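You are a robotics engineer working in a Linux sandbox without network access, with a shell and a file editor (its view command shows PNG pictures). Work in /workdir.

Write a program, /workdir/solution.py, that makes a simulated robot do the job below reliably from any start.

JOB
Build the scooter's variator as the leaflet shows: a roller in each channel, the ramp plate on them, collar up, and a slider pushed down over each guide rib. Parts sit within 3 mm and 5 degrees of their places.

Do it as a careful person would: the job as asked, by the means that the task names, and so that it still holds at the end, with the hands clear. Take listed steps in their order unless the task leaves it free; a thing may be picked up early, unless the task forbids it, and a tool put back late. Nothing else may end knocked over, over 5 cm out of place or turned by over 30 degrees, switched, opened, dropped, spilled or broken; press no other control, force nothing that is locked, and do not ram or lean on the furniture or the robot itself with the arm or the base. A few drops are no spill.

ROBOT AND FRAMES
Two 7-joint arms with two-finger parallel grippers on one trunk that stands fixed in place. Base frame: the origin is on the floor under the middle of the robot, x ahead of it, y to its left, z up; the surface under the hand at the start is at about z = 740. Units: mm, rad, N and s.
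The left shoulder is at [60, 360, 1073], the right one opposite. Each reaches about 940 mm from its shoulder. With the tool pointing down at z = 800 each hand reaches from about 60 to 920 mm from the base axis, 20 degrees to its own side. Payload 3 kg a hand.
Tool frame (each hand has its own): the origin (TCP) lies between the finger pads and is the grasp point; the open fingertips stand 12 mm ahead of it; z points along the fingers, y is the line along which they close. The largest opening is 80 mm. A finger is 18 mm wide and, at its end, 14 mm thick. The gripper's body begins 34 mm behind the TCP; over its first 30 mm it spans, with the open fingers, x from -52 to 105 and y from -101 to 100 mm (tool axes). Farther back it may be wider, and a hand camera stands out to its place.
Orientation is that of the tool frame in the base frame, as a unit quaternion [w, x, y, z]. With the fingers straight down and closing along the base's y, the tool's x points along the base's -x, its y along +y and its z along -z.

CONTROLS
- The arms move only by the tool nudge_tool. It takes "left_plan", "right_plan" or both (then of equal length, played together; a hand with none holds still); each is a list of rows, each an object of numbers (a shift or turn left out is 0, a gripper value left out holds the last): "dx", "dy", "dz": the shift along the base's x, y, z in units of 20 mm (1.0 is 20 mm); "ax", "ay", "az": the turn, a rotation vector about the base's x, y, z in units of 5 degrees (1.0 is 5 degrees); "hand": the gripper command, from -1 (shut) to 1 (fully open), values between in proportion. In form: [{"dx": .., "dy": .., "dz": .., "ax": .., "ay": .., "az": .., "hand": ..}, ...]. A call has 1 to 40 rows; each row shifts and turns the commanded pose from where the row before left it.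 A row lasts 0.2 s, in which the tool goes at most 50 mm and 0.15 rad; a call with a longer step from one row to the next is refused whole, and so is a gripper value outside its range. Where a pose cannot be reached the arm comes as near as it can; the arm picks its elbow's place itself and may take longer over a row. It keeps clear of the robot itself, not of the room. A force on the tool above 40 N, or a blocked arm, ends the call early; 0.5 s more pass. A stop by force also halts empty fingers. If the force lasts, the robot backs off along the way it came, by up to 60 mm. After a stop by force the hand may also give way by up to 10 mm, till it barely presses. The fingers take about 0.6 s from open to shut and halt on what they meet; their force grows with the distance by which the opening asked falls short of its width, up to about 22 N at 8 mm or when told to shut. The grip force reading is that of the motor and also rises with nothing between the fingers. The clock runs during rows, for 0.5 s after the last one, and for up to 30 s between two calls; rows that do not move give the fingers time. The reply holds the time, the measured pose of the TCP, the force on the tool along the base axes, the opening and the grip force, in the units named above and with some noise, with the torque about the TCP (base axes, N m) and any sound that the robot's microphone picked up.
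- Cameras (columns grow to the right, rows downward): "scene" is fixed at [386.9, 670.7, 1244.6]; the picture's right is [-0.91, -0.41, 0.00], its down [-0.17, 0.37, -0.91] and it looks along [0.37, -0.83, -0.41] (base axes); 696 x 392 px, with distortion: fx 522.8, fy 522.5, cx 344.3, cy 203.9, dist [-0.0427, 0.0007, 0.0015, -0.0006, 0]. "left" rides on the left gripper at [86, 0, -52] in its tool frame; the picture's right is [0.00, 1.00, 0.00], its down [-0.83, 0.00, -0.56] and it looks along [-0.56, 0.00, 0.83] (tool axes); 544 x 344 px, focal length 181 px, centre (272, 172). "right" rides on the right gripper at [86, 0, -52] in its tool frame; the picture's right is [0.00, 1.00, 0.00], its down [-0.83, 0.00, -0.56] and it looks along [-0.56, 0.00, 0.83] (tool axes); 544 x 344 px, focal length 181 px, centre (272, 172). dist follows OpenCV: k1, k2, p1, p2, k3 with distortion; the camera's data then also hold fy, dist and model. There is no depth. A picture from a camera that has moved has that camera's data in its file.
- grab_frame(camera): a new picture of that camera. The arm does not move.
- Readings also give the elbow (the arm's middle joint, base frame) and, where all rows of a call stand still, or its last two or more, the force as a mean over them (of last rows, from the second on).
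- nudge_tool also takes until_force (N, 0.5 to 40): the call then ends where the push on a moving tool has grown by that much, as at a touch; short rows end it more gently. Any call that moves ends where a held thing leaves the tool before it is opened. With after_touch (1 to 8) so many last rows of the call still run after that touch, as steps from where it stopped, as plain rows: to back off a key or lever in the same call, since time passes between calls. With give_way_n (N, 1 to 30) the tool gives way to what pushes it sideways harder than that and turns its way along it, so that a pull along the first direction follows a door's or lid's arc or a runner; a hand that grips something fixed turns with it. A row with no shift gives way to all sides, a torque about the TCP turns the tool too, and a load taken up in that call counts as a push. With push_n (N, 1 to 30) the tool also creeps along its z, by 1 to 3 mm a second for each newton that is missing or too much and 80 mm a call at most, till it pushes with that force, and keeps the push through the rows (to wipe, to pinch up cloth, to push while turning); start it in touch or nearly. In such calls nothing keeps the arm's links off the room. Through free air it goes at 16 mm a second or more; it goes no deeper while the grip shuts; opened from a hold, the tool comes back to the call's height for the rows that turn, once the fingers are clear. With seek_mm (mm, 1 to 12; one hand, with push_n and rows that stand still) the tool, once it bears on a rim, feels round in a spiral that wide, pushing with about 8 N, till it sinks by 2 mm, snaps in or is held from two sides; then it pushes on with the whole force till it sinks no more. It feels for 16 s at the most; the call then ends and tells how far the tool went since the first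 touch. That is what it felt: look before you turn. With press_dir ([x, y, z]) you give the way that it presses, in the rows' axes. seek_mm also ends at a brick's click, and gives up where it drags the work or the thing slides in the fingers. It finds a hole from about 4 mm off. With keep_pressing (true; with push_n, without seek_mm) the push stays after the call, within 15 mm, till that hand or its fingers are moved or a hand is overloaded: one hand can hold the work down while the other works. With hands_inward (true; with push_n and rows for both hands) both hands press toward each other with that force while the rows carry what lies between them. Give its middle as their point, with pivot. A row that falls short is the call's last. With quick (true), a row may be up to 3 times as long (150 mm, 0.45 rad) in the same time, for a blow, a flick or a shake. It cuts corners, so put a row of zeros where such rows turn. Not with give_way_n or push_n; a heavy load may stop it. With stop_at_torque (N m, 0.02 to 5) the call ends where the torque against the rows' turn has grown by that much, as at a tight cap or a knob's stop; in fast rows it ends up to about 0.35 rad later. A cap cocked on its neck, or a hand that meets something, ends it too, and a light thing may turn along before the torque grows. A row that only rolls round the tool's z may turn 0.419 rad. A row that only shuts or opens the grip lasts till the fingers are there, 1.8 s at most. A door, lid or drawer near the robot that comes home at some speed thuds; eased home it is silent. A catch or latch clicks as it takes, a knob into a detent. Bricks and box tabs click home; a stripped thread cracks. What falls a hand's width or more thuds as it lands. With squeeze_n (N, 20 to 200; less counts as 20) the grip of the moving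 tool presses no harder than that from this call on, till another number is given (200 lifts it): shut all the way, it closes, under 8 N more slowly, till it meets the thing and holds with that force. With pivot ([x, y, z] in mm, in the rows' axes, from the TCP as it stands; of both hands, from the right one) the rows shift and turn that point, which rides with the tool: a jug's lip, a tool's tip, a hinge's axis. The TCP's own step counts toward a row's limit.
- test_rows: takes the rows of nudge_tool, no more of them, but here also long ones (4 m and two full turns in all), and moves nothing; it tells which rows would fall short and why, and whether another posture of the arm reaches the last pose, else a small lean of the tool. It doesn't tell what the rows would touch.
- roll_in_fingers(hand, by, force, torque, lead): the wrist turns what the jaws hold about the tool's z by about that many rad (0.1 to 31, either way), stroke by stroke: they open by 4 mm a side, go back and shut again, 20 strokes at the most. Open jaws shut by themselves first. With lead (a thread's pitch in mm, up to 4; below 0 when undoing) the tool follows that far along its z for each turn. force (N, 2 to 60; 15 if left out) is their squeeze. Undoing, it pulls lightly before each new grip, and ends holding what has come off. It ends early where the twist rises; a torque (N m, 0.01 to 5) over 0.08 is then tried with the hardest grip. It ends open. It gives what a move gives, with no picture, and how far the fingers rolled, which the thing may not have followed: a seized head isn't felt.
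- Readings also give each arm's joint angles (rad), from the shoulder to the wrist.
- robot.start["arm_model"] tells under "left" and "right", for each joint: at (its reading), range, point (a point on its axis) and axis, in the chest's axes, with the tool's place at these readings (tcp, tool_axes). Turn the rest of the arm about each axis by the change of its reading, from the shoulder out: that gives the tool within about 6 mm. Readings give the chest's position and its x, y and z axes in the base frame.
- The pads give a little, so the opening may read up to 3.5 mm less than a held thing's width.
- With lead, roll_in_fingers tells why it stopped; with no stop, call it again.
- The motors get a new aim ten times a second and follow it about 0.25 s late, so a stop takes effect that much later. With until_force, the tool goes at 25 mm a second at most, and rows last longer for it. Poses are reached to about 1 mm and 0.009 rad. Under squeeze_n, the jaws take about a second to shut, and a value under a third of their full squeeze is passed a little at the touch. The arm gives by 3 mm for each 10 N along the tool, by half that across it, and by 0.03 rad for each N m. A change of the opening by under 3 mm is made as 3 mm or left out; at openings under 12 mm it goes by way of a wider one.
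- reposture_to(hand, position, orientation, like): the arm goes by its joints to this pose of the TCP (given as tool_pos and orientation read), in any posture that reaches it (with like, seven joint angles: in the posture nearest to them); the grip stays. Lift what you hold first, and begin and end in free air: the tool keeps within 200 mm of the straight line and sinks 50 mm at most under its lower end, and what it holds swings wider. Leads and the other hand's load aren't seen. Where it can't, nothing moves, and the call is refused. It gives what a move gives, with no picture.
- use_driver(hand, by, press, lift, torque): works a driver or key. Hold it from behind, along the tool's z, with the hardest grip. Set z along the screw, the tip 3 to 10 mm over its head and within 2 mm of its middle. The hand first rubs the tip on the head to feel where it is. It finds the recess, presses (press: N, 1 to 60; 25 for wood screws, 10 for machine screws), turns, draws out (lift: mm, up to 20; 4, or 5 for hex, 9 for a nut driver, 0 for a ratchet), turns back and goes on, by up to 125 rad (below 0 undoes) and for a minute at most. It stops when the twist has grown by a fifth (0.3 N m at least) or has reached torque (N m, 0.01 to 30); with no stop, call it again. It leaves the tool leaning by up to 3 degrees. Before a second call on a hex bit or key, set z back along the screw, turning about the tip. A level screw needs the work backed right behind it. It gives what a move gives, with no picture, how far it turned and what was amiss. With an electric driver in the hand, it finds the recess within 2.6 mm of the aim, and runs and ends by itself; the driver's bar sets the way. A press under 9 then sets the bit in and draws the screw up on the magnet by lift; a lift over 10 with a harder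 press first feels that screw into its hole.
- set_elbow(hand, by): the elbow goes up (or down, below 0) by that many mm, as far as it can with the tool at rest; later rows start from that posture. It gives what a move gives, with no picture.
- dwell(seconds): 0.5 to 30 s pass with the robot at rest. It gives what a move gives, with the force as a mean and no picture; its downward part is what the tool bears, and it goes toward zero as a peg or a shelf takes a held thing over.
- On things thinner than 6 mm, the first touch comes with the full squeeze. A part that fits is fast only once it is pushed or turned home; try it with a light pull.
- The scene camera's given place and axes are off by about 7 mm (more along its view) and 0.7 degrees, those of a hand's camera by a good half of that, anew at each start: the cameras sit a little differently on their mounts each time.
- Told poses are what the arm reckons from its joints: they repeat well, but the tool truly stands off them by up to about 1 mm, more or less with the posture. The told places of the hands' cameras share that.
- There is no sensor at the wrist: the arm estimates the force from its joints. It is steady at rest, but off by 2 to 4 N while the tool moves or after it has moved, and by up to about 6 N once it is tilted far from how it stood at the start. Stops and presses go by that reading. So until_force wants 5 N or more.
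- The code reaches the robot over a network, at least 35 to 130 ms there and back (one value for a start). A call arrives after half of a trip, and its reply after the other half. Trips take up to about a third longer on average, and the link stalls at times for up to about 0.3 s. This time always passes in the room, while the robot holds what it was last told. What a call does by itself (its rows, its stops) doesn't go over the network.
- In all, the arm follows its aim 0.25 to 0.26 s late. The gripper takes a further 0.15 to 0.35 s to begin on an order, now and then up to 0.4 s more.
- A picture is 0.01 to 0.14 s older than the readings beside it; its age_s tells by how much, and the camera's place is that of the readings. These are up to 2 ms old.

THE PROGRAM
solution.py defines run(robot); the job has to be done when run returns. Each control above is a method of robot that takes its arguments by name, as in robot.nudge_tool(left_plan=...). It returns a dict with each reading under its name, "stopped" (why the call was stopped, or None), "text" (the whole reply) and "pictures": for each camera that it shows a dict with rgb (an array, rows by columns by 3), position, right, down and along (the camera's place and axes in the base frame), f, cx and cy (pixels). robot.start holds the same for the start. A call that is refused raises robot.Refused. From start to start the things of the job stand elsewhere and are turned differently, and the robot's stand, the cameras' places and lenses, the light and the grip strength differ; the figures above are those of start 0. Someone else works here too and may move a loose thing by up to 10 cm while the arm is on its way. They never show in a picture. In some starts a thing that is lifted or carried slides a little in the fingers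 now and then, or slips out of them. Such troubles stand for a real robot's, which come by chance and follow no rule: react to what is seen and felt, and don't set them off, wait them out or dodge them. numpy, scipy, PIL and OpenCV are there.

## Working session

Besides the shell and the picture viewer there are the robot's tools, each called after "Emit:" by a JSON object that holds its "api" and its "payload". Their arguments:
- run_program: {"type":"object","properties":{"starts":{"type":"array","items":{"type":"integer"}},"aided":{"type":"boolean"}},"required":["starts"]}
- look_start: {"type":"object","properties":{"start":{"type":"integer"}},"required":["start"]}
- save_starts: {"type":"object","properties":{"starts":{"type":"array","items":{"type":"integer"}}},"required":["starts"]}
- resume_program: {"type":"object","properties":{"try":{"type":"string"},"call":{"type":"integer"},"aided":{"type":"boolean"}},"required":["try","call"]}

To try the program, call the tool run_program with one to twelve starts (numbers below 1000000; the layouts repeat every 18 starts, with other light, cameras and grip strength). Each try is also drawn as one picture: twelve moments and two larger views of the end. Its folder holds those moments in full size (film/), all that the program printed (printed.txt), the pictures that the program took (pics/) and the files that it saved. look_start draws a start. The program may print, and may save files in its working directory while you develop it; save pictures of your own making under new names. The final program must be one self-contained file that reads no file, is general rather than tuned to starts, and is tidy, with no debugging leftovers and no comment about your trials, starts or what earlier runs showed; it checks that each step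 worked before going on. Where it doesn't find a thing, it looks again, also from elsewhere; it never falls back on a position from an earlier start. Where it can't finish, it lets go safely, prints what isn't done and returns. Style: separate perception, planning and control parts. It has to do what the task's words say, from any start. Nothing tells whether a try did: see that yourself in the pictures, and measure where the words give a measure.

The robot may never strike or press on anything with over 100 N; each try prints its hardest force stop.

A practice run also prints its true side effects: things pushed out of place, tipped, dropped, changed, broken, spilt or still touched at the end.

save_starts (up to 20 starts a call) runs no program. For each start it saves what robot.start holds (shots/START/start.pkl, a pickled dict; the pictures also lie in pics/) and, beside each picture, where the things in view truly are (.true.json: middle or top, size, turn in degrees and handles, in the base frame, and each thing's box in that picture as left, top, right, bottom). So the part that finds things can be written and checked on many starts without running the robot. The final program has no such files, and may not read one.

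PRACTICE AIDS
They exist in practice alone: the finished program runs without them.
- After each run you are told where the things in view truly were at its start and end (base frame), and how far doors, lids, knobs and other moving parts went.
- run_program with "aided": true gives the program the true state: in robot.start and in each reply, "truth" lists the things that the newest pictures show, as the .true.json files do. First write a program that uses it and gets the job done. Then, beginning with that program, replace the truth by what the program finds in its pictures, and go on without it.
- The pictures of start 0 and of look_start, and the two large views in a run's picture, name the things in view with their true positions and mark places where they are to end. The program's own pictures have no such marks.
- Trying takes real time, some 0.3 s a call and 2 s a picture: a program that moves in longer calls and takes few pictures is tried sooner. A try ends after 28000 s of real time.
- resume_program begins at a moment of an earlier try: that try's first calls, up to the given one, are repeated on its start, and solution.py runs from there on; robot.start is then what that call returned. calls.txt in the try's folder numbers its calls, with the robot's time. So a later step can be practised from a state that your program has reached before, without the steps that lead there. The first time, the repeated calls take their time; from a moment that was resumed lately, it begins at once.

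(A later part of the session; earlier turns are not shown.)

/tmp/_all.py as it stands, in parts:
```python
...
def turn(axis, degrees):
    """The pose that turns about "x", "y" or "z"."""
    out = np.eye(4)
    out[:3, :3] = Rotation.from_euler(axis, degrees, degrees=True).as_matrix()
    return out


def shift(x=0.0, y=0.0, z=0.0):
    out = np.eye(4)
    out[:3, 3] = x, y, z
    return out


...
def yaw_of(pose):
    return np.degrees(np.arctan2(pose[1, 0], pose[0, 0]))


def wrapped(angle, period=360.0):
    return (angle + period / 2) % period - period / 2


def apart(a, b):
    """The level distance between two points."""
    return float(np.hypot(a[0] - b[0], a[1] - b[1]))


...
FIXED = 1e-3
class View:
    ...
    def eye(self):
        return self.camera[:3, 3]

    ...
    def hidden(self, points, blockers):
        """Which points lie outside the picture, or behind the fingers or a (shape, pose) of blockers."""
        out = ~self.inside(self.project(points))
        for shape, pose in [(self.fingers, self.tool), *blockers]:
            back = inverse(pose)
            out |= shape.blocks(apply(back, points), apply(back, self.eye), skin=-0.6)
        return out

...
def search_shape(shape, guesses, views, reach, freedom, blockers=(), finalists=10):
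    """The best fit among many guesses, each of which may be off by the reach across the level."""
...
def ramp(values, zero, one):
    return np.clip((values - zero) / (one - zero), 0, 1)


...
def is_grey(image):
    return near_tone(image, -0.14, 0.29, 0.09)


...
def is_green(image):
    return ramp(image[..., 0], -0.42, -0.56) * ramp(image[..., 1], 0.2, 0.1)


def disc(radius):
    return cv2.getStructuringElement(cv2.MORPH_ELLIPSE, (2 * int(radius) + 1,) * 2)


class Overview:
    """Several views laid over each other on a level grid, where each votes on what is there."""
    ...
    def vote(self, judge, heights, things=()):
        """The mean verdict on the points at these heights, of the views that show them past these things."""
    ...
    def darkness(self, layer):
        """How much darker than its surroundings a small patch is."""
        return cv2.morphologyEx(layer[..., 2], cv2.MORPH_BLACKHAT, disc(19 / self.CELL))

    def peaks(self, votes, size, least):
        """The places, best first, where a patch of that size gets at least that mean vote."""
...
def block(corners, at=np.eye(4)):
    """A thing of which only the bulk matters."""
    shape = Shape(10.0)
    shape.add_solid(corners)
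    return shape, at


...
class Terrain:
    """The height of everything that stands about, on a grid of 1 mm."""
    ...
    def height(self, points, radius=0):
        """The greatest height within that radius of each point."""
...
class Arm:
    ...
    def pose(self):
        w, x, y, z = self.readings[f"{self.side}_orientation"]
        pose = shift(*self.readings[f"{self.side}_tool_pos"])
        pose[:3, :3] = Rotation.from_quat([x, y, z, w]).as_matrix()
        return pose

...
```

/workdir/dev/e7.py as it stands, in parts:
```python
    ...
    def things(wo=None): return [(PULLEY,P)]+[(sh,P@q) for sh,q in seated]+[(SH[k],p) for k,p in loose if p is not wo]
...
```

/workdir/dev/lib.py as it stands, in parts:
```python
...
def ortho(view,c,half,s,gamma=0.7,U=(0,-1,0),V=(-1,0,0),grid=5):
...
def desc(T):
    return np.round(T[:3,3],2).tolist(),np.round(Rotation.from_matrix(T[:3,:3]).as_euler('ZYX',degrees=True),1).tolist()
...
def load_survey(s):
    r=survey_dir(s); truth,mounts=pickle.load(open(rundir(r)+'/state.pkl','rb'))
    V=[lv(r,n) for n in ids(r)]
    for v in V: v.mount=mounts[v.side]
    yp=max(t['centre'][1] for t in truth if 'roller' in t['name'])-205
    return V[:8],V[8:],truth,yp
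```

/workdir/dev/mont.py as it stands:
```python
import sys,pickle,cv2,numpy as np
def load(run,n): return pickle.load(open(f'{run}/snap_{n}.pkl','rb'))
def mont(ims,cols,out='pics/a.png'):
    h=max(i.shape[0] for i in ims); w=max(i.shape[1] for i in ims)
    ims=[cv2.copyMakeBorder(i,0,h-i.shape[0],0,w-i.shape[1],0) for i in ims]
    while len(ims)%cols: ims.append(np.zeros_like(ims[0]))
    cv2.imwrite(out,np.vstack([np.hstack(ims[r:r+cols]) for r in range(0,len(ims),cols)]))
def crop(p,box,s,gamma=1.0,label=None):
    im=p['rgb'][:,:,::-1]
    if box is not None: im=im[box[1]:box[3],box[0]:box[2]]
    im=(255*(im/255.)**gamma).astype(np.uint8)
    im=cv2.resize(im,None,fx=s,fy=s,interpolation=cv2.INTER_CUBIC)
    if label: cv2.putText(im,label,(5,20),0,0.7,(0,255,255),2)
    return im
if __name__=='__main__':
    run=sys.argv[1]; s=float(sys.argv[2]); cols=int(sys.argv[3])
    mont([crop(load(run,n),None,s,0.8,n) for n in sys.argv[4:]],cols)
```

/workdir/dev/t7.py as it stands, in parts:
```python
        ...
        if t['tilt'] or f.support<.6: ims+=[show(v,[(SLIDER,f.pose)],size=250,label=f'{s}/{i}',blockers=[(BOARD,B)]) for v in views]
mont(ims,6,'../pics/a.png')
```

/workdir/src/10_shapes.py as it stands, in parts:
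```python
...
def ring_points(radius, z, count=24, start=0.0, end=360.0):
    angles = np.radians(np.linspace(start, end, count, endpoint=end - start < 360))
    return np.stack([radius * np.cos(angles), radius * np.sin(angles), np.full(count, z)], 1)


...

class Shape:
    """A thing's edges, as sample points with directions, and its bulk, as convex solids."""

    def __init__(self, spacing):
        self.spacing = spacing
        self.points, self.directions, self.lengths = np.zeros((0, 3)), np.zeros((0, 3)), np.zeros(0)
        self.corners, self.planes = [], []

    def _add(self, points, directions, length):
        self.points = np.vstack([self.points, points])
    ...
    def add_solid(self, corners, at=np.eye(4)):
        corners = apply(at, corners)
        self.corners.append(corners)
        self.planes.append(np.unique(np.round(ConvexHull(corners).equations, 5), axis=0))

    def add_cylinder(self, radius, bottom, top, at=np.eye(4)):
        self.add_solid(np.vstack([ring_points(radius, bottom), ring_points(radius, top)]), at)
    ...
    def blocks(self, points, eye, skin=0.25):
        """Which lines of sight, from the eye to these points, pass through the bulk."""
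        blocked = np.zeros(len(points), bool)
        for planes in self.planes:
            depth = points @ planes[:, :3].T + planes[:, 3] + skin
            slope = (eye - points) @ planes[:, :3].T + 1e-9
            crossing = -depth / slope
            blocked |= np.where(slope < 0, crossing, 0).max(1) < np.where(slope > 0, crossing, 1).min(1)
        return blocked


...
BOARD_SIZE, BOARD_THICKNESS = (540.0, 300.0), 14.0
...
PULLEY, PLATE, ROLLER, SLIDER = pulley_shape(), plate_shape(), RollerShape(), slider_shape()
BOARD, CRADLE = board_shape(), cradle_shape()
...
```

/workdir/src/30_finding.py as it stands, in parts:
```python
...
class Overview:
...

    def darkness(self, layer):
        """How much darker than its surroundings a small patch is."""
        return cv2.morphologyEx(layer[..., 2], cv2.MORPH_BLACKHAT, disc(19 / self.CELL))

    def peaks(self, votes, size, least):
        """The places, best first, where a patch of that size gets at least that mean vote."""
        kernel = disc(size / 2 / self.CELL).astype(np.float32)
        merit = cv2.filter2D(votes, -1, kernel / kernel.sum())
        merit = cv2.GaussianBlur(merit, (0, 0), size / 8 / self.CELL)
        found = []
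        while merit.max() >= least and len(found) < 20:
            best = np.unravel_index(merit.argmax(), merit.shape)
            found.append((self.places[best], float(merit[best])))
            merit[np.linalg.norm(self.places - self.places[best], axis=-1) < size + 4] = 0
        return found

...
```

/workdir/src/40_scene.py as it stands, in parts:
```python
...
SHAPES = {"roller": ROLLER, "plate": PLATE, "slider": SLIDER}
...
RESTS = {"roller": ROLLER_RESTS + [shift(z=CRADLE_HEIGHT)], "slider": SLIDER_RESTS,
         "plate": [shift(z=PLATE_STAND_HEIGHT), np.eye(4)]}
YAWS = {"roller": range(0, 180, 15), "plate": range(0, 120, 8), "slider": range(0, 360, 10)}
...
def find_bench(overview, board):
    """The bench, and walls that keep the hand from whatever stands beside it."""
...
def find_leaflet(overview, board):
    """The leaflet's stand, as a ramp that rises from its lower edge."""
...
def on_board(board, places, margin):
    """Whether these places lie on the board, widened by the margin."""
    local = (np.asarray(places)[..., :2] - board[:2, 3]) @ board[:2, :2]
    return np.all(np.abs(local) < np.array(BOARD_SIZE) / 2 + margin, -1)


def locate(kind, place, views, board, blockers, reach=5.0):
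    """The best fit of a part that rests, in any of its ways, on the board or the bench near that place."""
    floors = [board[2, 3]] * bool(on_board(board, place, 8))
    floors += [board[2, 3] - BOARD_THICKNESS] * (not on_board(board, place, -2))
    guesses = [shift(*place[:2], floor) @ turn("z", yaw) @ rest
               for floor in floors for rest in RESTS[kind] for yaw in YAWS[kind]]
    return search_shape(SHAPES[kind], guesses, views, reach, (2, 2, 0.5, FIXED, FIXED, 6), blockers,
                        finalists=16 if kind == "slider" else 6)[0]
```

```bash
cd /workdir; python - <<'EOF'
import re
p='src/10_shapes.py'; s=open(p).read()
s=s.replace("""        self.corners, self.planes = [], []
""","""        self.corners, self.planes, self.balls = [], [], np.zeros((0, 4))
""")
s=s.replace("""        self.planes.append(np.unique(np.round(ConvexHull(corners).equations, 5), axis=0))
""","""        self.planes.append(np.unique(np.round(ConvexHull(corners).equations, 5), axis=0))
        self.balls = np.vstack([self.balls, ball_around(corners)])
""")
s=s.replace("""        blocked = np.zeros(len(points), bool)
        for planes in self.planes:
""","""        blocked = np.zeros(len(points), bool)
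        ball = ball_around(points)
        sight, offsets = eye - ball[:3], self.balls[:, :3] - ball[:3]
        offsets = offsets - np.outer(np.clip(offsets @ sight / (sight @ sight), 0, 1), sight)
        for planes in itertools.compress(self.planes, np.hypot.reduce(offsets, 1) < self.balls[:, 3] + ball[3] + 1):
""")
s=s.replace("""class Shape:
""",'''def ball_around(points):
    middle = (points.min(0) + points.max(0)) / 2
    return np.append(middle, np.sqrt(np.sum((points - middle) ** 2, 1).max()))


class Shape:
''',1)
open(p,'w').write(s)
p='src/40_scene.py'; s=open(p).read()
i=s.index('def locate(')
s=s[:i]+'''def clearest_views(views, place, things, count=3):
    """The nearest views that show what is at this place past these things."""
    around = place + ring_points(6, 0, 8)
    return sorted(views, key=lambda view: np.linalg.norm(view.eye - place)
                  + 1000 * view.hidden(around, things).mean())[:count]


def locate(kind, place, views, board, things, reach=5.0):
    """The best fit of a part that rests, in any of its ways, on the board or the bench near that place."""
    floors = [board[2, 3]] * bool(on_board(board, place, 8))
    floors += [board[2, 3] - BOARD_THICKNESS] * (not on_board(board, place, -2))
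    blockers = [(shape, pose) for shape, pose in things if apart(pose[:3, 3], place) < 150] + [(BOARD, board)]
    guesses = [shift(*place[:2], floor) @ turn("z", yaw) @ rest
               for floor in floors for rest in RESTS[kind] for yaw in YAWS[kind]]
    views = clearest_views(views, np.append(place[:2], floors[0] + 16), blockers)
    return search_shape(SHAPES[kind], guesses, views, reach, (2, 2, 0.5, FIXED, FIXED, 6), blockers,
                        finalists=16 if kind == "slider" else 8)[0]
'''
open(p,'w').write(s)
EOF
cat > dev/t9.py <<'EOF'
from lib import *
import time
for s in map(int,sys.argv[1:]) if sys.argv[1:] else range(18):
    V,C,truth,yp=load_survey(s); t=time.time()
    B=shift(744,yp,754)@turn('z',-90)
    o=Overview(V,B,B[:2,3],(300,450))
    P=shift(769,yp,754)@turn('z',180); th=[(PULLEY,P)]
    T=Terrain(find_bench(o,B)+find_leaflet(o,B)); ground=T.height(o.places,12)
    free=cv2.erode(np.uint8(np.abs(ground-740)<1),disc(10))*(np.linalg.norm(o.places-P[:2,3],axis=-1)>50)
    def votes(j,h):
        return np.maximum(o.vote(j,754+h,th)*on_board(B,o.places,6),o.vote(j,740+h,th+[(BOARD,B)]))*free
    out=[]
    pk=o.peaks(votes(is_gold,13),80,.3); f=locate('plate',pk[0][0],V,B,th,8); th.append((PLATE,f.pose))
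    print(s,'plate',[round(p[1],2) for p in pk],desc(shift(-804,165-yp,-764)@f.pose),round(f.support,2))
    pk=o.peaks(votes(is_green,12),12,.3); R=[]
    for p,m in pk[:8]:
        f=locate('roller',p,V,B,th); R.append(f.pose); out.append('%.2f %s %.0f %.2f'%(m,np.round(f.pose[:3,3]-[0,yp,0]).astype(int),wrapped(yaw_of(f.pose)-90,180),f.support))
    print('   rollers',*out,sep=' | ')
    th+=[(sh,r) for r in R[:6] for sh in (ROLLER,CRADLE)]
    S=[np.array(x['centre']) for x in truth if 'slider' in x['name']][:3]
    pk=o.peaks(votes(lambda l:ramp(o.darkness(l),.25,.6)*(1-is_green(l))*ramp(l[...,1],-.05,.12),9),14,.15)
    for p,m in pk[:7]:
        d=[apart(p,x) for x in S]
        f=locate('slider',p,V,B,th)
        print('     %.2f'%m,np.round(p-[0,yp]),'TRUE %.0f'%min(d) if min(d)<12 else '      ','sup %.2f merit %.0f'%(f.support,f.merit),np.round(f.pose[:3,3]-S[np.argmin(d)],1) if min(d)<12 else '')
    print('%.1fs'%(time.time()-t))
EOF
sed -i '1i import os; os.environ["OMP_NUM_THREADS"]=os.environ["OPENBLAS_NUM_THREADS"]="1"' dev/lib.py
cd dev; (timeout 500 python -u t9.py 0 1 2 3 4 5 6 7 8 > /tmp/a.txt 2>&1 & timeout 500 python -u t9.py 9 10 11 12 13 14 15 16 17 > /tmp/b.txt 2>&1; wait); cat /tmp/a.txt /tmp/b.txt | cut -c1-260
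```

```text
0 plate [0.66] ([-0.13, 0.09, -0.06], [100.0, 0.0, -0.0]) 0.82
   rollers | 0.93 [719  95 768] -1 0.69 | 0.83 [799  95 768] -1 0.68 | 0.75 [799 205 768] -1 0.73 | 0.74 [799 150 768] -1 0.67 | 0.74 [719 150 768] 1 0.62 | 0.73 [719 205 768] 1 0.62
     0.78 [861. -66.] TRUE 1 sup 0.70 merit 139 [-0.2 -0.1  0.5]
     0.58 [765. 135.] TRUE 3 sup 0.72 merit 154 [-0.   0.1  0.7]
     0.58 [620.  45.] TRUE 1 sup 0.68 merit 180 [ 0.8 -0.1  0.2]
     0.54 [706. 330.]        sup 0.26 merit -30 
     0.53 [688. 332.]        sup 0.26 merit -31 
     0.52 [819. 330.]        sup 0.19 merit -65 
     0.39 [908. 332.]        sup 0.10 merit -91 
11.2s
1 plate [0.69] ([-0.33, -0.14, 0.32], [99.8, -0.0, -0.0]) 0.7
   rollers | 0.92 [718  94 768] 1 0.68 | 0.85 [799  95 768] 2 0.68 | 0.79 [799 205 768] -1 0.68 | 0.78 [799 149 768] -1 0.67 | 0.74 [719 149 768] 0 0.69 | 0.73 [719 204 768] 0 0.65 | 0.33 [1033 -301  749] 60 0.01 | 0.32 [ 990 -305  747] -45 0.00
     0.74 [696. 327.]        sup 0.34 merit -4 
     0.72 [ 692. -254.] TRUE 3 sup 0.51 merit 75 [-0.5 -0.3  1. ]
     0.72 [890. 160.] TRUE 3 sup 0.72 merit 160 [-0.6 -0.   0.9]
     0.58 [ 636. -153.] TRUE 2 sup 0.53 merit 86 [0.1 0.7 1.1]
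     0.55 [964. 327.]        sup 0.13 merit -60 
     0.50 [819. 327.]        sup 0.19 merit -73 
     0.49 [714. 324.]        sup 0.22 merit -43 
10.6s
2 plate [0.74] ([-0.17, -1.06, -0.7], [99.8, 0.0, -0.0]) 0.81
   rollers | 0.94 [718  94 767] 1 0.61 | 0.90 [799  94 767] -2 0.67 | 0.85 [798 150 767] 7 0.55 | 0.84 [800 205 767] -2 0.59 | 0.81 [719 149 767] 2 0.56 | 0.80 [719 204 767] 4 0.57 | 0.40 [1017 -288  747] -30 0.00 | 0.35 [1034 -305  747] -60 0.00
     0.76 [760. 164.] TRUE 2 sup 0.58 merit 94 [ 0.3  0.1 -0.7]
     0.66 [ 658. -164.] TRUE 1 sup 0.69 merit 143 [-0.3 -0.3  0.4]
     0.55 [ 800. -274.] TRUE 7 sup 0.62 merit 108 [-0.5 -1.1  0.2]
     0.52 [819. 330.]        sup 0.23 merit -38 
     0.47 [690. 328.]        sup 0.26 merit -33 
     0.40 [ 544. -422.]        sup 0.30 merit -23 
     0.38 [896. 162.]        sup 0.00 merit -0 
12.6s
3 plate [0.7] ([-0.29, -0.57, -0.72], [99.9, 0.0, -0.0]) 0.77
   rollers | 0.92 [718  94 768] -2 0.61 | 0.87 [799  95 768] -0 0.63 | 0.76 [799 204 768] -2 0.59 | 0.75 [799 150 768] -1 0.56 | 0.74 [718 149 767] 0 0.51 | 0.72 [718 204 768] 1 0.54 | 0.33 [ 936 -384  749] -0 0.00 | 0.31 [ 917 -381  749] 75 0.00
     0.77 [872. 160.] TRUE 2 sup 0.59 merit 91 [-0.4 -0.5  0.1]
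     0.75 [712. -74.] TRUE 1 sup 0.67 merit 107 [-0.9 -0.7  0.2]
     0.65 [ 615. -118.] TRUE 2 sup 0.76 merit 151 [-0.5  0.1  0.6]
     0.62 [896.  26.]        sup 0.00 merit -0 
     0.59 [896.   8.]        sup 0.00 merit -0 
     0.53 [704. 327.]        sup 0.25 merit -35 
     0.53 [894.  44.]        sup 0.00 merit -0 
13.0s
4 plate [0.65] ([-0.59, -0.61, 0.43], [99.9, 0.0, 0.0]) 0.81
   rollers | 0.92 [718  94 768] -2 0.66 | 0.86 [799  94 768] -1 0.72 | 0.79 [799 205 768] -1 0.70 | 0.78 [799 149 768] -2 0.74 | 0.75 [719 205 768] -1 0.68 | 0.73 [719 149 768] 0 0.69 | 0.34 [1020 -284  754] 75 0.00 | 0.33 [1034 -295  754] -75 0.00
     0.83 [704. 327.]        sup 0.38 merit 12 
     0.62 [ 681. -228.] TRUE 2 sup 0.70 merit 174 [-0.1  0.1  1.3]
     0.58 [992. 327.]        sup 0.12 merit -29 
     0.57 [1012.  327.]        sup 0.15 merit -35 
     0.57 [770. -62.] TRUE 10 sup 0.45 merit 35 [-1.6  2.9  0.8]
     0.53 [820. 328.]        sup 0.22 merit -58 
     0.52 [686. 328.]        sup 0.32 merit -8 
10.3s
5 plate [0.71] ([0.42, -0.23, -1.11], [99.9, 0.0, -0.0]) 0.73
   rollers | 0.94 [719  96 768] 1 0.66 | 0.88 [799  96 768] 3 0.72 | 0.80 [799 151 768] -2 0.67 | 0.80 [800 206 768] -1 0.71 | 0.76 [719 151 768] 2 0.67 | 0.75 [719 206 768] -1 0.65
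     0.90 [816. 330.]        sup 0.28 merit -23 
     0.85 [ 759. -297.] TRUE 1 sup 0.49 merit 64 [ 0.4 -0.5 -0.4]
     0.84 [710. 330.]        sup 0.37 merit 5 
     0.63 [692. 332.]        sup 0.32 merit -11 
     0.58 [638. 165.] TRUE 3 sup 0.78 merit 189 [1.  1.  0.6]
     0.55 [954. 328.]        sup 0.11 merit -63 
     0.52 [ 618. -243.] TRUE 4 sup 0.68 merit 141 [ 0.4 -1.  -1.2]
10.1s
6 plate [0.71] ([-0.06, -1.42, -0.54], [99.8, -0.0, 0.0]) 0.65
   rollers | 0.89 [717  93 769] 0 0.51 | 0.83 [800 147 765] -3 0.55 | 0.82 [799  97 763] -4 0.54 | 0.81 [800 204 768] -3 0.53 | 0.77 [720 203 769] 0 0.49 | 0.76 [718 149 768] 1 0.49
     0.62 [690.  -6.] TRUE 3 sup 0.43 merit 38 [ 1.1 -0.2 -0.4]
     0.57 [819. 327.]        sup 0.23 merit -51 
     0.56 [621. 170.] TRUE 2 sup 0.50 merit 65 [ 1.9 -1.1  1.4]
     0.55 [690. 327.]        sup 0.26 merit -34 
     0.48 [ 618. -262.] TRUE 1 sup 0.63 merit 90 [-0.1  0.5  0.8]
     0.46 [ 544. -426.]        sup 0.35 merit -0 
     0.40 [708. 326.]        sup 0.28 merit -27 
10.4s
7 plate [0.72] ([0.16, -1.57, 0.31], [99.7, 0.0, 0.0]) 0.62
   rollers | 0.91 [719  94 768] 0 0.65 | 0.87 [799  94 768] 6 0.61 | 0.82 [799 149 768] 3 0.60 | 0.79 [799 204 768] 3 0.58 | 0.76 [719 149 768] 1 0.59 | 0.76 [719 204 768] 5 0.56
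     0.68 [ 892. -166.] TRUE 4 sup 0.52 merit 64 [ 0.4 -1.4  0.4]
     0.67 [576. -20.] TRUE 2 sup 0.46 merit 73 [-0.8 -0.6  0.7]
     0.60 [708. 326.]        sup 0.28 merit -26 
     0.49 [690. 327.]        sup 0.24 merit -38 
     0.47 [819. 327.]        sup 0.23 merit -49 
     0.47 [ 628. -256.] TRUE 2 sup 0.56 merit 100 [ 0.2 -1.2  1.2]
     0.43 [908. 327.]        sup 0.18 merit -78 
10.8s
8 plate [0.76] ([-0.63, 1.02, -0.92], [100.1, 0.0, -0.0]) 0.75
   rollers | 0.92 [717  94 768] 1 0.61 | 0.89 [799  95 768] -0 0.53 | 0.79 [798 205 769] -1 0.59 | 0.78 [718 150 767] -0 0.56 | 0.78 [799 150 769] 1 0.59 | 0.76 [718 205 766] 1 0.58 | 0.38 [1012 -266  747] -0 0.00 | 0.37 [1036 -289  747] -0 0.00
     0.89 [ 710. -264.] TRUE 4 sup 0.50 merit 72 [-0.3  0.1  0.7]
     0.89 [ 564. -256.] TRUE 2 sup 0.52 merit 87 [0.  0.3 1.5]
     0.72 [670. 128.] TRUE 2 sup 0.62 merit 104 [-0.9  0.4 -0.6]
     0.55 [ 544. -440.]        sup 0.45 merit 28 
     0.48 [819. 333.]        sup 0.16 merit -73 
     0.48 [ 544. -422.]        sup 0.31 merit -15 
     0.45 [958. 330.]        sup 0.16 merit -42 
10.1s
9 plate [0.7] ([-0.45, -1.09, -1.33], [100.0, 0.0, 0.0]) 0.78
   rollers | 0.92 [718  95 768] -0 0.65 | 0.88 [799  95 768] -1 0.69 | 0.80 [799 205 768] -1 0.69 | 0.80 [799 150 768] -0 0.70 | 0.76 [719 205 768] 1 0.67 | 0.75 [719 150 768] 2 0.66
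     0.75 [693. 328.]        sup 0.34 merit -2 
     0.74 [ 699. -164.] TRUE 2 sup 0.69 merit 140 [-0.2 -1.2 -0.3]
     0.71 [676.  26.] TRUE 1 sup 0.68 merit 140 [-0.   0.4  0.5]
     0.60 [818. 328.]        sup 0.20 merit -71 
     0.53 [711. 327.]        sup 0.27 merit -28 
     0.50 [962. 327.]        sup 0.13 merit -70 
     0.47 [ 615. -258.] TRUE 3 sup 0.73 merit 132 [-0.7 -1.   0.2]
10.7s
10 plate [0.79] ([0.12, -0.25, -0.25], [99.9, 0.0, -0.0]) 0.47
   rollers | 0.86 [799  95 768] -2 0.73 | 0.78 [719  95 768] -3 0.72 | 0.74 [799 150 769] -1 0.77 | 0.72 [799 205 769] -1 0.78 | 0.70 [719 150 768] 1 0.69 | 0.68 [719 205 769] 1 0.71 | 0.37 [1001 -293  749] 59 0.16 | 0.36 [1014 -294  754] 76 0.25
     0.91 [694. 332.]        sup 0.38 merit 7 
     0.80 [819. 330.]        sup 0.24 merit -44 
     0.60 [ 666. -118.] TRUE 1 sup 0.43 merit 34 [0.1 0.1 0.6]
     0.58 [ 898. -111.]        sup 0.16 merit -13 
     0.58 [891. -45.] TRUE 4 sup 0.48 merit 75 [0.2 0.5 0.6]
     0.56 [712. 330.]        sup 0.27 merit -26 
     0.50 [766.  72.] TRUE 2 sup 0.69 merit 143 [-0.3  0.9  0.8]
11.7s
11 plate [0.68] ([-0.63, 0.28, -0.53], [99.9, -0.0, -0.0]) 0.77
   rollers | 0.93 [718  95 768] 3 0.70 | 0.88 [799  95 769] -1 0.71 | 0.81 [799 150 768] -1 0.67 | 0.80 [799 205 768] -1 0.68 | 0.76 [719 205 768] 0 0.67 | 0.75 [718 150 768] 1 0.71
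     0.67 [861.  30.] TRUE 1 sup 0.72 merit 223 [ 0.2 -0.2  1.1]
     0.57 [ 638. -124.] TRUE 2 sup 0.71 merit 168 [-0.3  0.2  0.8]
     0.54 [688. 328.]        sup 0.31 merit -17 
     0.51 [627.  10.] TRUE 1 sup 0.70 merit 185 [-0.3  0.2  0.7]
     0.50 [818. 328.]        sup 0.20 merit -66 
     0.48 [706. 328.]        sup 0.29 merit -22 
     0.41 [894. 189.]        sup 0.00 merit -0 
11.5s
12 plate [0.71] ([-0.05, -0.38, -0.0], [100.0, 0.0, -0.0]) 0.81
   rollers | 0.93 [719  95 768] -1 0.74 | 0.87 [799  95 768] 0 0.69 | 0.80 [799 150 768] -0 0.70 | 0.80 [799 205 768] -1 0.69 | 0.77 [719 205 768] -0 0.69 | 0.76 [719 150 768] 1 0.70
     0.76 [870. 118.] TRUE 2 sup 0.73 merit 162 [0.3 0.6 0.5]
     0.63 [688. 328.]        sup 0.24 merit -41 
     0.61 [ 722. -138.] TRUE 1 sup 0.71 merit 156 [-0.3 -0.2  0.4]
     0.58 [ 824. -262.] TRUE 5 sup 0.67 merit 145 [-0.4 -0.3  0.3]
     0.49 [819. 328.]        sup 0.20 merit -72 
     0.46 [706. 328.]        sup 0.27 merit -31 
     0.44 [908. 328.]        sup 0.11 merit -80 
10.8s
13 plate [0.8] ([-0.16, -0.7, -0.0], [99.9, 0.0, -0.0]) 0.77
   rollers | 0.95 [719  95 768] 0 0.72 | 0.90 [799  95 768] -1 0.70 | 0.83 [799 150 768] -1 0.75 | 0.82 [799 205 768] -2 0.76 | 0.81 [719 205 768] 0 0.69 | 0.79 [719 150 768] 1 0.70 | 0.40 [1037  225  749] -75 0.00 | 0.38 [1020  284  754] -75 0.00
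     0.87 [ 910. -129.] TRUE 2 sup 0.78 merit 162 [-0.2 -0.3  0.6]
     0.57 [630.  26.] TRUE 1 sup 0.72 merit 169 [-0.5 -0.5  0.5]
     0.55 [ 896. -231.]        sup 0.00 merit -0 
     0.53 [ 897. -204.]        sup 0.00 merit -5 
     0.51 [620. 123.] TRUE 3 sup 0.80 merit 192 [-0.2 -0.2  1. ]
     0.49 [ 896. -249.]        sup 0.00 merit -0 
     0.42 [ 894. -136.]        sup 0.42 merit 8 
12.7s
14 plate [0.67] ([0.17, 0.73, 0.75], [100.0, 0.0, -0.0]) 0.78
   rollers | 0.93 [719  95 768] 0 0.72 | 0.86 [799  95 769] 0 0.77 | 0.78 [799 205 769] -2 0.78 | 0.77 [799 150 769] -1 0.77 | 0.76 [719 150 768] 1 0.73 | 0.75 [719 205 768] 1 0.73 | 0.35 [1025 -287  754] 45 0.00 | 0.33 [1037 -298  749] 60 0.00
     0.81 [696. 330.]        sup 0.33 merit -5 
     0.77 [814. 330.]        sup 0.20 merit -67 
     0.57 [714. 328.]        sup 0.25 merit -32 
     0.53 [ 644. -152.] TRUE 2 sup 0.74 merit 182 [0.  0.3 0.9]
     0.52 [ 640. -198.] TRUE 1 sup 0.71 merit 179 [0.8 0.3 0.9]
     0.49 [951. 328.]        sup 0.16 merit -55 
     0.48 [906. 330.]        sup 0.13 merit -81 
10.6s
15 plate [0.64] ([-0.7, -0.19, -0.56], [100.0, -0.0, -0.0]) 0.77
   rollers | 0.93 [718  95 768] 5 0.64 | 0.84 [798  95 767] -1 0.72 | 0.77 [798 150 767] -2 0.66 | 0.77 [798 205 768] 5 0.68 | 0.74 [718 150 768] 2 0.52 | 0.73 [719 205 769] 1 0.53
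     0.78 [687.  48.] TRUE 1 sup 0.70 merit 154 [ 0.5 -0.3  0.7]
     0.66 [662. -14.] TRUE 1 sup 0.80 merit 187 [0.7 0.1 0.8]
     0.58 [ 633. -183.] TRUE 1 sup 0.78 merit 200 [-0.2  0.5  0.6]
     0.56 [892.  -4.]        sup 0.00 merit -0 
     0.53 [892.  18.]        sup 0.00 merit -0 
     0.50 [892.  50.]        sup 0.00 merit -0 
     0.49 [892.  68.]        sup 0.00 merit -0 
13.2s
16 plate [0.72] ([0.37, 0.18, 0.24], [99.8, 0.0, -0.0]) 0.79
   rollers | 0.92 [719  95 769] -1 0.70 | 0.88 [800  96 769] -1 0.69 | 0.78 [799 150 769] 5 0.73 | 0.78 [800 206 769] 4 0.71 | 0.75 [720 150 768] 2 0.70 | 0.75 [719 205 768] 2 0.68 | 0.32 [ 934 -382  749] 60 0.00 | 0.32 [1037 -298  754] 60 0.00
     0.70 [705. 328.]        sup 0.35 merit -0 
     0.69 [870.  -8.] TRUE 2 sup 0.66 merit 173 [0.2 1.  1.4]
     0.66 [ 826. -260.] TRUE 3 sup 0.63 merit 133 [-0.3  0.1  1.6]
     0.60 [969. 330.]        sup 0.11 merit -64 
     0.60 [820. 330.]        sup 0.23 merit -52 
     0.53 [987. 328.]        sup 0.14 merit -37 
     0.47 [ 896. -152.]        sup 0.39 merit 2 
11.1s
17 plate [0.64] ([0.07, 0.08, 0.36], [99.8, -0.0, -0.0]) 0.71
   rollers | 0.91 [719  95 768] 0 0.66 | 0.83 [799  96 768] 7 0.59 | 0.79 [799 151 768] 7 0.64 | 0.78 [799 204 768] 10 0.58 | 0.73 [719 205 769] 2 0.61 | 0.73 [719 150 769] 1 0.62
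     0.58 [638.  33.] TRUE 2 sup 0.59 merit 116 [-0.4  1.1  0.9]
     0.52 [897.  -6.]        sup 0.37 merit 1 
     0.49 [897.  12.]        sup 0.39 merit 2 
     0.48 [586.  66.] TRUE 5 sup 0.54 merit 72 [-0.7  0.2  0.2]
     0.48 [896. -24.]        sup 0.40 merit 1 
     0.47 [692. 328.]        sup 0.27 merit -25 
     0.46 [598. -30.] TRUE 3 sup 0.53 merit 106 [-1.   1.3  1.4]
12.9s
```

```bash
cd /workdir; cat > dev/t9.py <<'EOF'
from lib import *
import time
for s in map(int,sys.argv[1:]) if sys.argv[1:] else range(18):
    V,C,truth,yp=load_survey(s); t=time.time()
    B=shift(744,yp,754)@turn('z',-90)
    o=Overview(V,B,B[:2,3],(300,450))
    P=shift(769,yp,754)@turn('z',180); th=[(PULLEY,P)]
    T=Terrain(find_bench(o,B)+find_leaflet(o,B)); ground=T.height(o.places,8)
    free=(np.abs(ground-740)<1)*cv2.erode(np.uint8(ground>700),disc(20))*(np.linalg.norm(o.places-P[:2,3],axis=-1)>50)
    def votes(j,h):
        return np.maximum(o.vote(j,754+h,th)*on_board(B,o.places,6),o.vote(j,740+h,th+[(BOARD,B)]))*free
    th.append((PLATE,shift(804,yp-165,764)@turn('z',100)))
    th+=[(sh,shift(x,yp+y,768)@turn('z',90)) for x in (719,799) for y in (95,150,205) for sh in (ROLLER,CRADLE)]
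    S=[np.array(x['centre']) for x in truth if 'slider' in x['name']][:3]
    pk=o.peaks(votes(lambda l:ramp(cv2.morphologyEx(o.darkness(l),cv2.MORPH_OPEN,disc(2)),.25,.6)*(1-is_green(l))*ramp(l[...,1],-.05,.12),9),14,.15)
    print(s,'sliders',*['%.2f%s'%(m,'T' if min(apart(p,x) for x in S)<12 else str(np.round(p-[0,yp]).astype(int))) for p,m in pk[:9]])
    th+=[block(np.vstack([ring_points(11,-8),ring_points(11,9)]),shift(*x)) for x in S]
    pk=o.peaks(o.vote(lambda l:ramp(o.darkness(l),.1,.5),758,th)*on_board(B,o.places,-15)*free,6,.2)
    print('    pegs',*['%.2f%s'%(m,np.round(p-[0,yp]).astype(int)) for p,m in pk[:9]])
EOF
cd dev; (timeout 500 python -u t9.py 0 1 2 3 4 5 6 7 8 > /tmp/a.txt 2>&1 & timeout 500 python -u t9.py 9 10 11 12 13 14 15 16 17 > /tmp/b.txt 2>&1; wait); cat /tmp/a.txt /tmp/b.txt | cut -c1-220
```

```text
0 sliders 0.76T 0.52T 0.51T 0.16[720 -22]
    pegs 0.99[824   2] 0.98[814  28] 0.98[807 -38] 0.98[819  20] 0.97[806  39] 0.97[814 -28] 0.96[778  52] 0.95[789  50] 0.95[819 -20]
1 sliders 0.69T 0.66T 0.48T 0.20[ 698 -288] 0.19[ 830 -280] 0.17[812 -34] 0.16[722 -27] 0.16[ 690 -272] 0.15[771  56]
    pegs 0.98[822  -4] 0.98[814 -28] 0.97[820  15] 0.96[819 -20] 0.96[753 -51] 0.96[816  24] 0.96[807 -38] 0.95[771 -54] 0.92[771  54]
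2 sliders 0.74T 0.61T 0.36T 0.34[896 162] 0.27[ 814 -282] 0.26[896 144] 0.21[ 814 -302] 0.18[ 832 -280] 0.16[896 180]
    pegs 1.00[804 -42] 0.98[813 -32] 0.98[820 -15] 0.97[812  33] 0.96[794 -48] 0.96[820  15] 0.96[824  -2] 0.96[816  24] 0.94[768 -54]
3 sliders 0.75T 0.71T 0.57T 0.53[896  15] 0.52[896  44] 0.48[897  -3] 0.44[896  62] 0.44[896 105] 0.36[896 123]
    pegs 0.99[807 -39] 0.99[822  -4] 0.98[822   9] 0.97[818 -24] 0.96[798 -45] 0.96[753 -51] 0.95[814  27] 0.94[768 -54] 0.93[789 -50]
4 sliders 0.57T 0.56T 0.31T 0.17[718 -20] 0.15T
    pegs 0.99[784 -52] 0.98[816  26] 0.97[810 -34] 0.97[794 -48] 0.97[820  15] 0.97[759 -52] 0.96[802 -42] 0.96[816 -24] 0.96[822  -6]
5 sliders 0.75T 0.51T 0.40T 0.35[ 759 -278] 0.22[768  56] 0.19[ 746 -266] 0.19[720 -22] 0.16[750  51]
    pegs 1.00[824   3] 0.99[816 -27] 0.99[810 -36] 0.99[816  27] 0.98[808  36] 0.97[822  -8] 0.96[801 -44] 0.96[770  54] 0.96[820 -18]
6 sliders 0.61T 0.46T 0.32T 0.20[ 813 -279] 0.16[ 831 -282] 0.15[714  -4]
    pegs 1.00[808 -38] 0.98[814 -28] 0.97[800 -45] 0.97[822  -4] 0.97[819 -20] 0.97[819  18] 0.96[822   6] 0.95[789 -50] 0.95[748 -50]
7 sliders 0.62T 0.48T 0.38T 0.20[ 904 -180] 0.18[772  56] 0.16[ 810 -278]
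    pegs 0.99[808 -38] 0.98[822  -4] 0.98[814 -28] 0.98[800 -45] 0.98[820  15] 0.98[816  26] 0.96[810  34] 0.96[820 -15] 0.94[768 -54]
8 sliders 0.88T 0.80T 0.67T 0.24[ 819 -280] 0.23[1020 -450] 0.21[753 -52] 0.20[ 714 -288] 0.19[717 318] 0.19[ 693 -288]
    pegs 0.99[822  -4] 0.98[814 -28] 0.98[820  15] 0.97[807 -38] 0.97[816  26] 0.96[810  34] 0.96[753 -51] 0.96[820 -15] 0.92[ 774 -134]
9 sliders 0.70T 0.68T 0.33T 0.19[768  57] 0.18[718 -20]
    pegs 0.99[807 -39] 0.99[824   2] 0.98[807  38] 0.98[814  28] 0.98[816 -26] 0.97[820  18] 0.96[820 -16] 0.95[778  52] 0.95[798  45]
10 sliders 0.62[ 904 -132] 0.59[ 908 -174] 0.59[ 908 -150] 0.56[ 898 -111] 0.54T 0.51[ 906 -192] 0.51T 0.44[ 894 -162] 0.43T
    pegs 0.99[808 -38] 0.99[778  56] 0.99[816 -28] 0.99[824  -3] 0.97[ 846 -180] 0.97[820 -16] 0.97[777 -54] 0.97[820  15] 0.94[788 -51]
11 sliders 0.67T 0.53T 0.42T 0.32[894 186] 0.25[896 168] 0.24[894 204] 0.21[771  56] 0.17[ 816 -278]
    pegs 0.99[822   6] 0.98[810 -34] 0.98[822  -4] 0.97[816 -26] 0.97[807  38] 0.97[814  28] 0.97[802 -42] 0.96[819  20] 0.94[798  45]
12 sliders 0.76T 0.58T 0.51T 0.32[ 896 -188] 0.24[ 819 -282] 0.22[ 896 -170] 0.21[ 837 -285]
    pegs 0.99[824   2] 0.99[816 -27] 0.99[806 -40] 0.98[814  28] 0.97[807  38] 0.96[822  12] 0.96[820 -16] 0.96[798  45] 0.95[778  52]
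13 sliders 0.87T 0.51[ 897 -231] 0.51T 0.47[ 897 -206] 0.45[ 897 -249] 0.44T 0.38[ 897 -120] 0.32[ 915 -230] 0.32[ 912 -260]
    pegs 0.99[813 -32] 0.99[822  -6] 0.98[807  38] 0.98[822  12] 0.98[802 -42] 0.97[818  22] 0.97[794 -48] 0.96[798  45] 0.96[819 -20]
14 sliders 0.43T 0.41T 0.33T 0.18[ 824 -280] 0.16[720 -22]
    pegs 0.99[814 -30] 0.99[822  -6] 0.99[822   9] 0.98[816  26] 0.97[810  34] 0.97[819 -20] 0.96[807 -38] 0.94[ 796 -130] 0.93[753 -51]
15 sliders 0.76T 0.72[ 896 -111] 0.69[ 896 -135] 0.68[896  -3] 0.65[ 896 -153] 0.65[896  15] 0.64[896 -21] 0.63[896 -93] 0.61[894 -39]
    pegs 0.98[822   4] 0.98[808 -36] 0.98[818 -22] 0.97[819  20] 0.96[780 -52] 0.96[822  -6] 0.96[814  28] 0.94[753 -51] 0.94[ 771 -192]
16 sliders 0.67T 0.64T 0.42[ 897 -148] 0.33[ 898 -130] 0.21[ 828 -284] 0.19T 0.18[ 914 -141] 0.16[ 846 -290] 0.15[ 896 -166]
    pegs 0.99[824   2] 0.99[816 -27] 0.98[820  16] 0.97[810 -36] 0.97[816  26] 0.97[810  34] 0.95[820 -15] 0.92[766  54] 0.92[753 -51]
17 sliders 0.53T 0.48[897  -6] 0.44[897  12] 0.43[896 -24] 0.39[896  30] 0.34[ 897 -105] 0.32[896  48] 0.31[896 -42] 0.31T
    pegs 0.98[814 -30] 0.98[814  28] 0.98[820  15] 0.97[807 -38] 0.97[807  38] 0.97[822   4] 0.97[798  45] 0.97[819 -18] 0.97[778  52]
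```

```bash
cd /workdir; python - <<'EOF'
p='src/30_finding.py'; s=open(p).read()
old=s[s.index('    def darkness(self, layer):'):s.index('    def peaks(')]
new='''    def darkness(self, layer):
        """How much darker a small patch is than what lies to either side of it, whichever way one looks."""
        count = int(46 / self.CELL) | 1
        slant = np.eye(int(0.7 * count) | 1, dtype=np.uint8)
        bars = (np.ones((count, 1), np.uint8), np.ones((1, count), np.uint8), slant, slant[::-1].copy())
        return np.min([cv2.morphologyEx(layer[..., 2], cv2.MORPH_BLACKHAT, bar) for bar in bars], 0)

'''
s=s.replace(old,new); open(p,'w').write(s)
p='dev/t9.py'; s=open(p).read()
s=s.replace("*on_board(B,o.places,-15)*free,6,.2)","*on_board(B,o.places,-15)*(Terrain(th).height(o.places,14)==0),6,.2)")
open(p,'w').write(s)
EOF
cd dev; (timeout 500 python -u t9.py 0 1 2 3 4 5 6 7 8 > /tmp/a.txt 2>&1 & timeout 500 python -u t9.py 9 10 11 12 13 14 15 16 17 > /tmp/b.txt 2>&1; wait); cat /tmp/a.txt /tmp/b.txt | cut -c1-220
```

```text
0 sliders 0.69T 0.48T 0.46T
    pegs 0.76[ 684 -105] 0.64[ 680 -210] 0.61[ 680 -164] 0.31[610 184] 0.30[610 202] 0.27[612 228] 0.22[610 238]
1 sliders 0.55T 0.55T 0.42T 0.18[ 698 -286]
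    pegs 0.77[ 682 -105] 0.63[ 678 -210] 0.61[ 678 -164] 0.32[610 184] 0.30[610 202] 0.26[612 228] 0.22[610 238]
2 sliders 0.64T 0.43T 0.32T 0.22[ 813 -284] 0.20[ 814 -302]
    pegs 0.77[ 682 -106] 0.74[ 678 -212]
3 sliders 0.70T 0.69T 0.53T
    pegs 0.72[ 682 -105] 0.69[ 678 -212] 0.57[ 678 -165] 0.22[610 202]
4 sliders 0.50T 0.35T
    pegs 0.83[ 682 -106] 0.70[ 678 -165] 0.29[610 184] 0.28[610 202]
5 sliders 0.64T 0.43T 0.30T 0.16[ 756 -270]
    pegs 0.77[ 684 -105] 0.61[ 680 -212] 0.51[ 680 -164] 0.31[610 186] 0.30[610 204] 0.23[610 225]
6 sliders 0.48T 0.38T 0.16T
    pegs 0.73[ 682 -106] 0.66[ 678 -212] 0.58[ 680 -165] 0.24[610 228] 0.21[610 202]
7 sliders 0.41T 0.34T 0.26T
    pegs 0.76[ 684 -106] 0.59[ 680 -212] 0.52[ 680 -165] 0.33[610 184] 0.28[612 228] 0.27[612 204] 0.27[610 238]
8 sliders 0.76T 0.67T 0.54T 0.17[ 714 -288] 0.16[ 694 -288]
    pegs 0.78[ 682 -105] 0.69[ 678 -210] 0.57[ 678 -164] 0.27[610 228] 0.26[610 184] 0.24[610 202] 0.21[610 238]
9 sliders 0.60T 0.56T 0.20T
    pegs 0.74[ 682 -106] 0.67[ 678 -212] 0.28[610 202] 0.28[610 184] 0.25[610 228] 0.21[610 238]
10 sliders 0.46T 0.35T 0.34T
    pegs 0.41[ 680 -212] 0.37[610 184] 0.37[ 680 -164] 0.36[610 202] 0.30[610 224] 0.24[610 238] 0.22[610 213]
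11 sliders 0.66T 0.45T 0.37T
    pegs 0.76[ 682 -105] 0.70[ 678 -210] 0.63[ 678 -164] 0.38[610 184] 0.36[610 204] 0.34[610 228] 0.24[610 238] 0.22[610 214]
12 sliders 0.72T 0.56T 0.41T 0.16[ 843 -292]
    pegs 0.78[ 684 -106] 0.73[ 678 -212] 0.63[ 678 -165] 0.39[610 184] 0.38[610 204] 0.36[610 228] 0.27[610 238] 0.21[610 214]
13 sliders 0.73T 0.46T 0.35T 0.28[ 897 -120]
    pegs 0.78[ 682 -105] 0.78[ 678 -212] 0.66[ 678 -165] 0.41[610 184] 0.34[610 228] 0.32[610 202] 0.30[610 238] 0.23[610 213]
14 sliders 0.34T 0.34T 0.19T
    pegs 0.82[ 682 -105] 0.67[ 680 -210] 0.64[ 680 -164] 0.39[610 184] 0.34[610 202] 0.31[610 228] 0.24[610 238] 0.23[610 213]
15 sliders 0.69T 0.49T 0.41T
    pegs 0.77[ 682 -105] 0.71[ 678 -210] 0.66[ 678 -164] 0.23[610 184]
16 sliders 0.66T 0.45T 0.16[ 824 -288] 0.15[ 846 -290]
    pegs 0.85[ 684 -105] 0.64[ 680 -164] 0.61[ 680 -210] 0.38[610 184] 0.37[610 202] 0.31[612 228] 0.24[610 213] 0.23[610 238]
17 sliders 0.45T 0.25T 0.20T
    pegs 0.78[ 682 -105] 0.66[ 678 -210] 0.62[ 678 -164] 0.36[610 184] 0.33[610 204] 0.33[610 228] 0.28[610 240] 0.21[610 214]
```

```bash
cd /workdir; cat > dev/t10.py <<'EOF'
from lib import *
import time
res=[]
for s in map(int,sys.argv[1:]) if sys.argv[1:] else range(18):
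    V,C,truth,yp=load_survey(s); t=time.time()
    B=shift(744,yp,754)@turn('z',-90)
    o=Overview(V,B,B[:2,3],(300,450))
    P=shift(769,yp,754)@turn('z',180); th=[(PULLEY,P)]
    T=Terrain(find_bench(o,B)+find_leaflet(o,B)); ground=T.height(o.places,8)
    free=(np.abs(ground-740)<1)*cv2.erode(np.uint8(ground>700),disc(20))*(np.linalg.norm(o.places-P[:2,3],axis=-1)>50)
    def votes(j,h):
        return np.maximum(o.vote(j,754+h,th)*on_board(B,o.places,6),o.vote(j,740+h,th+[(BOARD,B)]))*free
    th.append((PLATE,shift(804,yp-165,764)@turn('z',100)))
    th+=[(sh,shift(x,yp+y,768)@turn('z',90)) for x in (719,799) for y in (95,150,205) for sh in (ROLLER,CRADLE)]
    S=[np.array(x['centre']) for x in truth if 'slider' in x['name']][:3]
    op=lambda l:cv2.morphologyEx(o.darkness(l),cv2.MORPH_OPEN,disc(2))
    J=[lambda l:ramp(op(l),.1,.4)*(1-is_green(l))*ramp(l[...,1],-.05,.12),
       lambda l:ramp(op(l),.1,.4)*ramp(l[...,0],-.02,-.1)*ramp(l[...,1],.05,.2),
       lambda l:ramp(l[...,2],-.3,-.7)*is_grey(l),
       lambda l:is_grey(l)*ramp(l[...,2],-.1,-.3)]
    row=[]
    for j in J:
        pk=o.peaks(votes(j,9),14,.05)
        tr=[max([m for p,m in pk if apart(p,x)<10]+[0]) for x in S]; fa=[m for p,m in pk if min(apart(p,x) for x in S)>=10]
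        row.append(' '.join('%.2f'%x for x in sorted(tr))+' | %.2f %d'%(max(fa+[0]),sum(f>min(tr) for f in fa)))
    print('%2d'%s,*row,sep='     ')
EOF
cd dev; (timeout 500 python -u t10.py 0 1 2 3 4 5 6 7 8 > /tmp/a.txt 2>&1 & timeout 500 python -u t10.py 9 10 11 12 13 14 15 16 17 > /tmp/b.txt 2>&1; wait); cat /tmp/a.txt /tmp/b.txt | cut -c1-220
```

```text
 0     0.54 0.64 0.81 | 0.17 0     0.31 0.39 0.46 | 0.12 0     0.26 0.29 0.43 | 0.00 0     0.44 0.47 0.48 | 0.05 0
 1     0.65 0.73 0.78 | 0.19 0     0.41 0.45 0.58 | 0.18 0     0.34 0.43 0.44 | 0.14 0     0.43 0.52 0.55 | 0.14 0
 2     0.35 0.67 0.75 | 0.24 0     0.23 0.47 0.47 | 0.19 0     0.35 0.42 0.44 | 0.17 0     0.45 0.46 0.52 | 0.20 0
 3     0.66 0.73 0.78 | 0.13 0     0.42 0.43 0.52 | 0.09 0     0.30 0.36 0.45 | 0.00 0     0.45 0.47 0.48 | 0.00 0
 4     0.24 0.46 0.64 | 0.27 1     0.15 0.29 0.40 | 0.16 1     0.21 0.34 0.38 | 0.16 0     0.43 0.45 0.54 | 0.14 0
 5     0.61 0.68 0.81 | 0.18 0     0.44 0.48 0.75 | 0.14 0     0.20 0.24 0.76 | 0.07 0     0.51 0.51 0.77 | 0.07 0
 6     0.41 0.63 0.66 | 0.14 0     0.30 0.42 0.46 | 0.10 0     0.29 0.34 0.39 | 0.07 0     0.39 0.52 0.57 | 0.15 0
 7     0.38 0.65 0.70 | 0.19 0     0.27 0.48 0.62 | 0.15 0     0.26 0.40 0.59 | 0.10 0     0.44 0.49 0.86 | 0.12 0
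 8     0.78 0.86 0.94 | 0.22 0     0.59 0.71 0.91 | 0.18 0     0.42 0.60 0.74 | 0.14 0     0.57 0.60 0.74 | 0.14 0
 9     0.34 0.75 0.75 | 0.15 0     0.21 0.44 0.50 | 0.12 0     0.18 0.47 0.47 | 0.00 0     0.48 0.49 0.49 | 0.00 0
10     0.43 0.62 0.64 | 0.23 0     0.30 0.47 0.48 | 0.21 0     0.36 0.39 0.46 | 0.23 0     0.45 0.46 0.49 | 0.23 0
11     0.60 0.63 0.68 | 0.15 0     0.38 0.39 0.40 | 0.10 0     0.21 0.26 0.32 | 0.00 0     0.39 0.43 0.49 | 0.05 0
12     0.48 0.62 0.77 | 0.17 0     0.32 0.37 0.47 | 0.13 0     0.34 0.39 0.39 | 0.12 0     0.44 0.45 0.50 | 0.12 0
13     0.58 0.63 0.95 | 0.40 0     0.40 0.42 0.91 | 0.32 0     0.21 0.24 0.84 | 0.20 0     0.38 0.48 0.87 | 0.20 0
14     0.39 0.57 0.62 | 0.13 0     0.27 0.37 0.38 | 0.12 0     0.28 0.32 0.37 | 0.10 0     0.50 0.54 0.60 | 0.10 0
15     0.57 0.70 0.81 | 0.16 0     0.35 0.43 0.52 | 0.10 0     0.30 0.35 0.46 | 0.08 0     0.46 0.52 0.54 | 0.08 0
16     0.37 0.60 0.68 | 0.16 0     0.28 0.33 0.44 | 0.14 0     0.33 0.37 0.39 | 0.13 0     0.40 0.44 0.58 | 0.13 0
17     0.29 0.38 0.69 | 0.26 0     0.25 0.27 0.44 | 0.10 0     0.24 0.32 0.49 | 0.06 0     0.44 0.54 0.84 | 0.07 0
```

```bash
cd /workdir/dev; python - <<'EOF'
from lib import *
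ims=[]
for y in (-105,-164,-211):
    c=[]
    for s in range(18):
        V,C,truth,yp=load_survey(s)
        p=np.array([681,yp+y,754.])
        for v in C:
            if not v.hidden(p[None],[]).any(): c.append((np.linalg.norm(v.eye-p),s,v,p))
    c.sort(key=lambda x:x[0])
    for d,s,v,p in c[:6]:
        im=ortho(v,p,15,9,0.6); cv2.putText(im,str(np.round(v.eye-p)),(2,14),0,.5,(255,255,0),1); ims.append(im)
mont(ims,6,'../pics/a.png')
EOF
```

```text
(no output)
```

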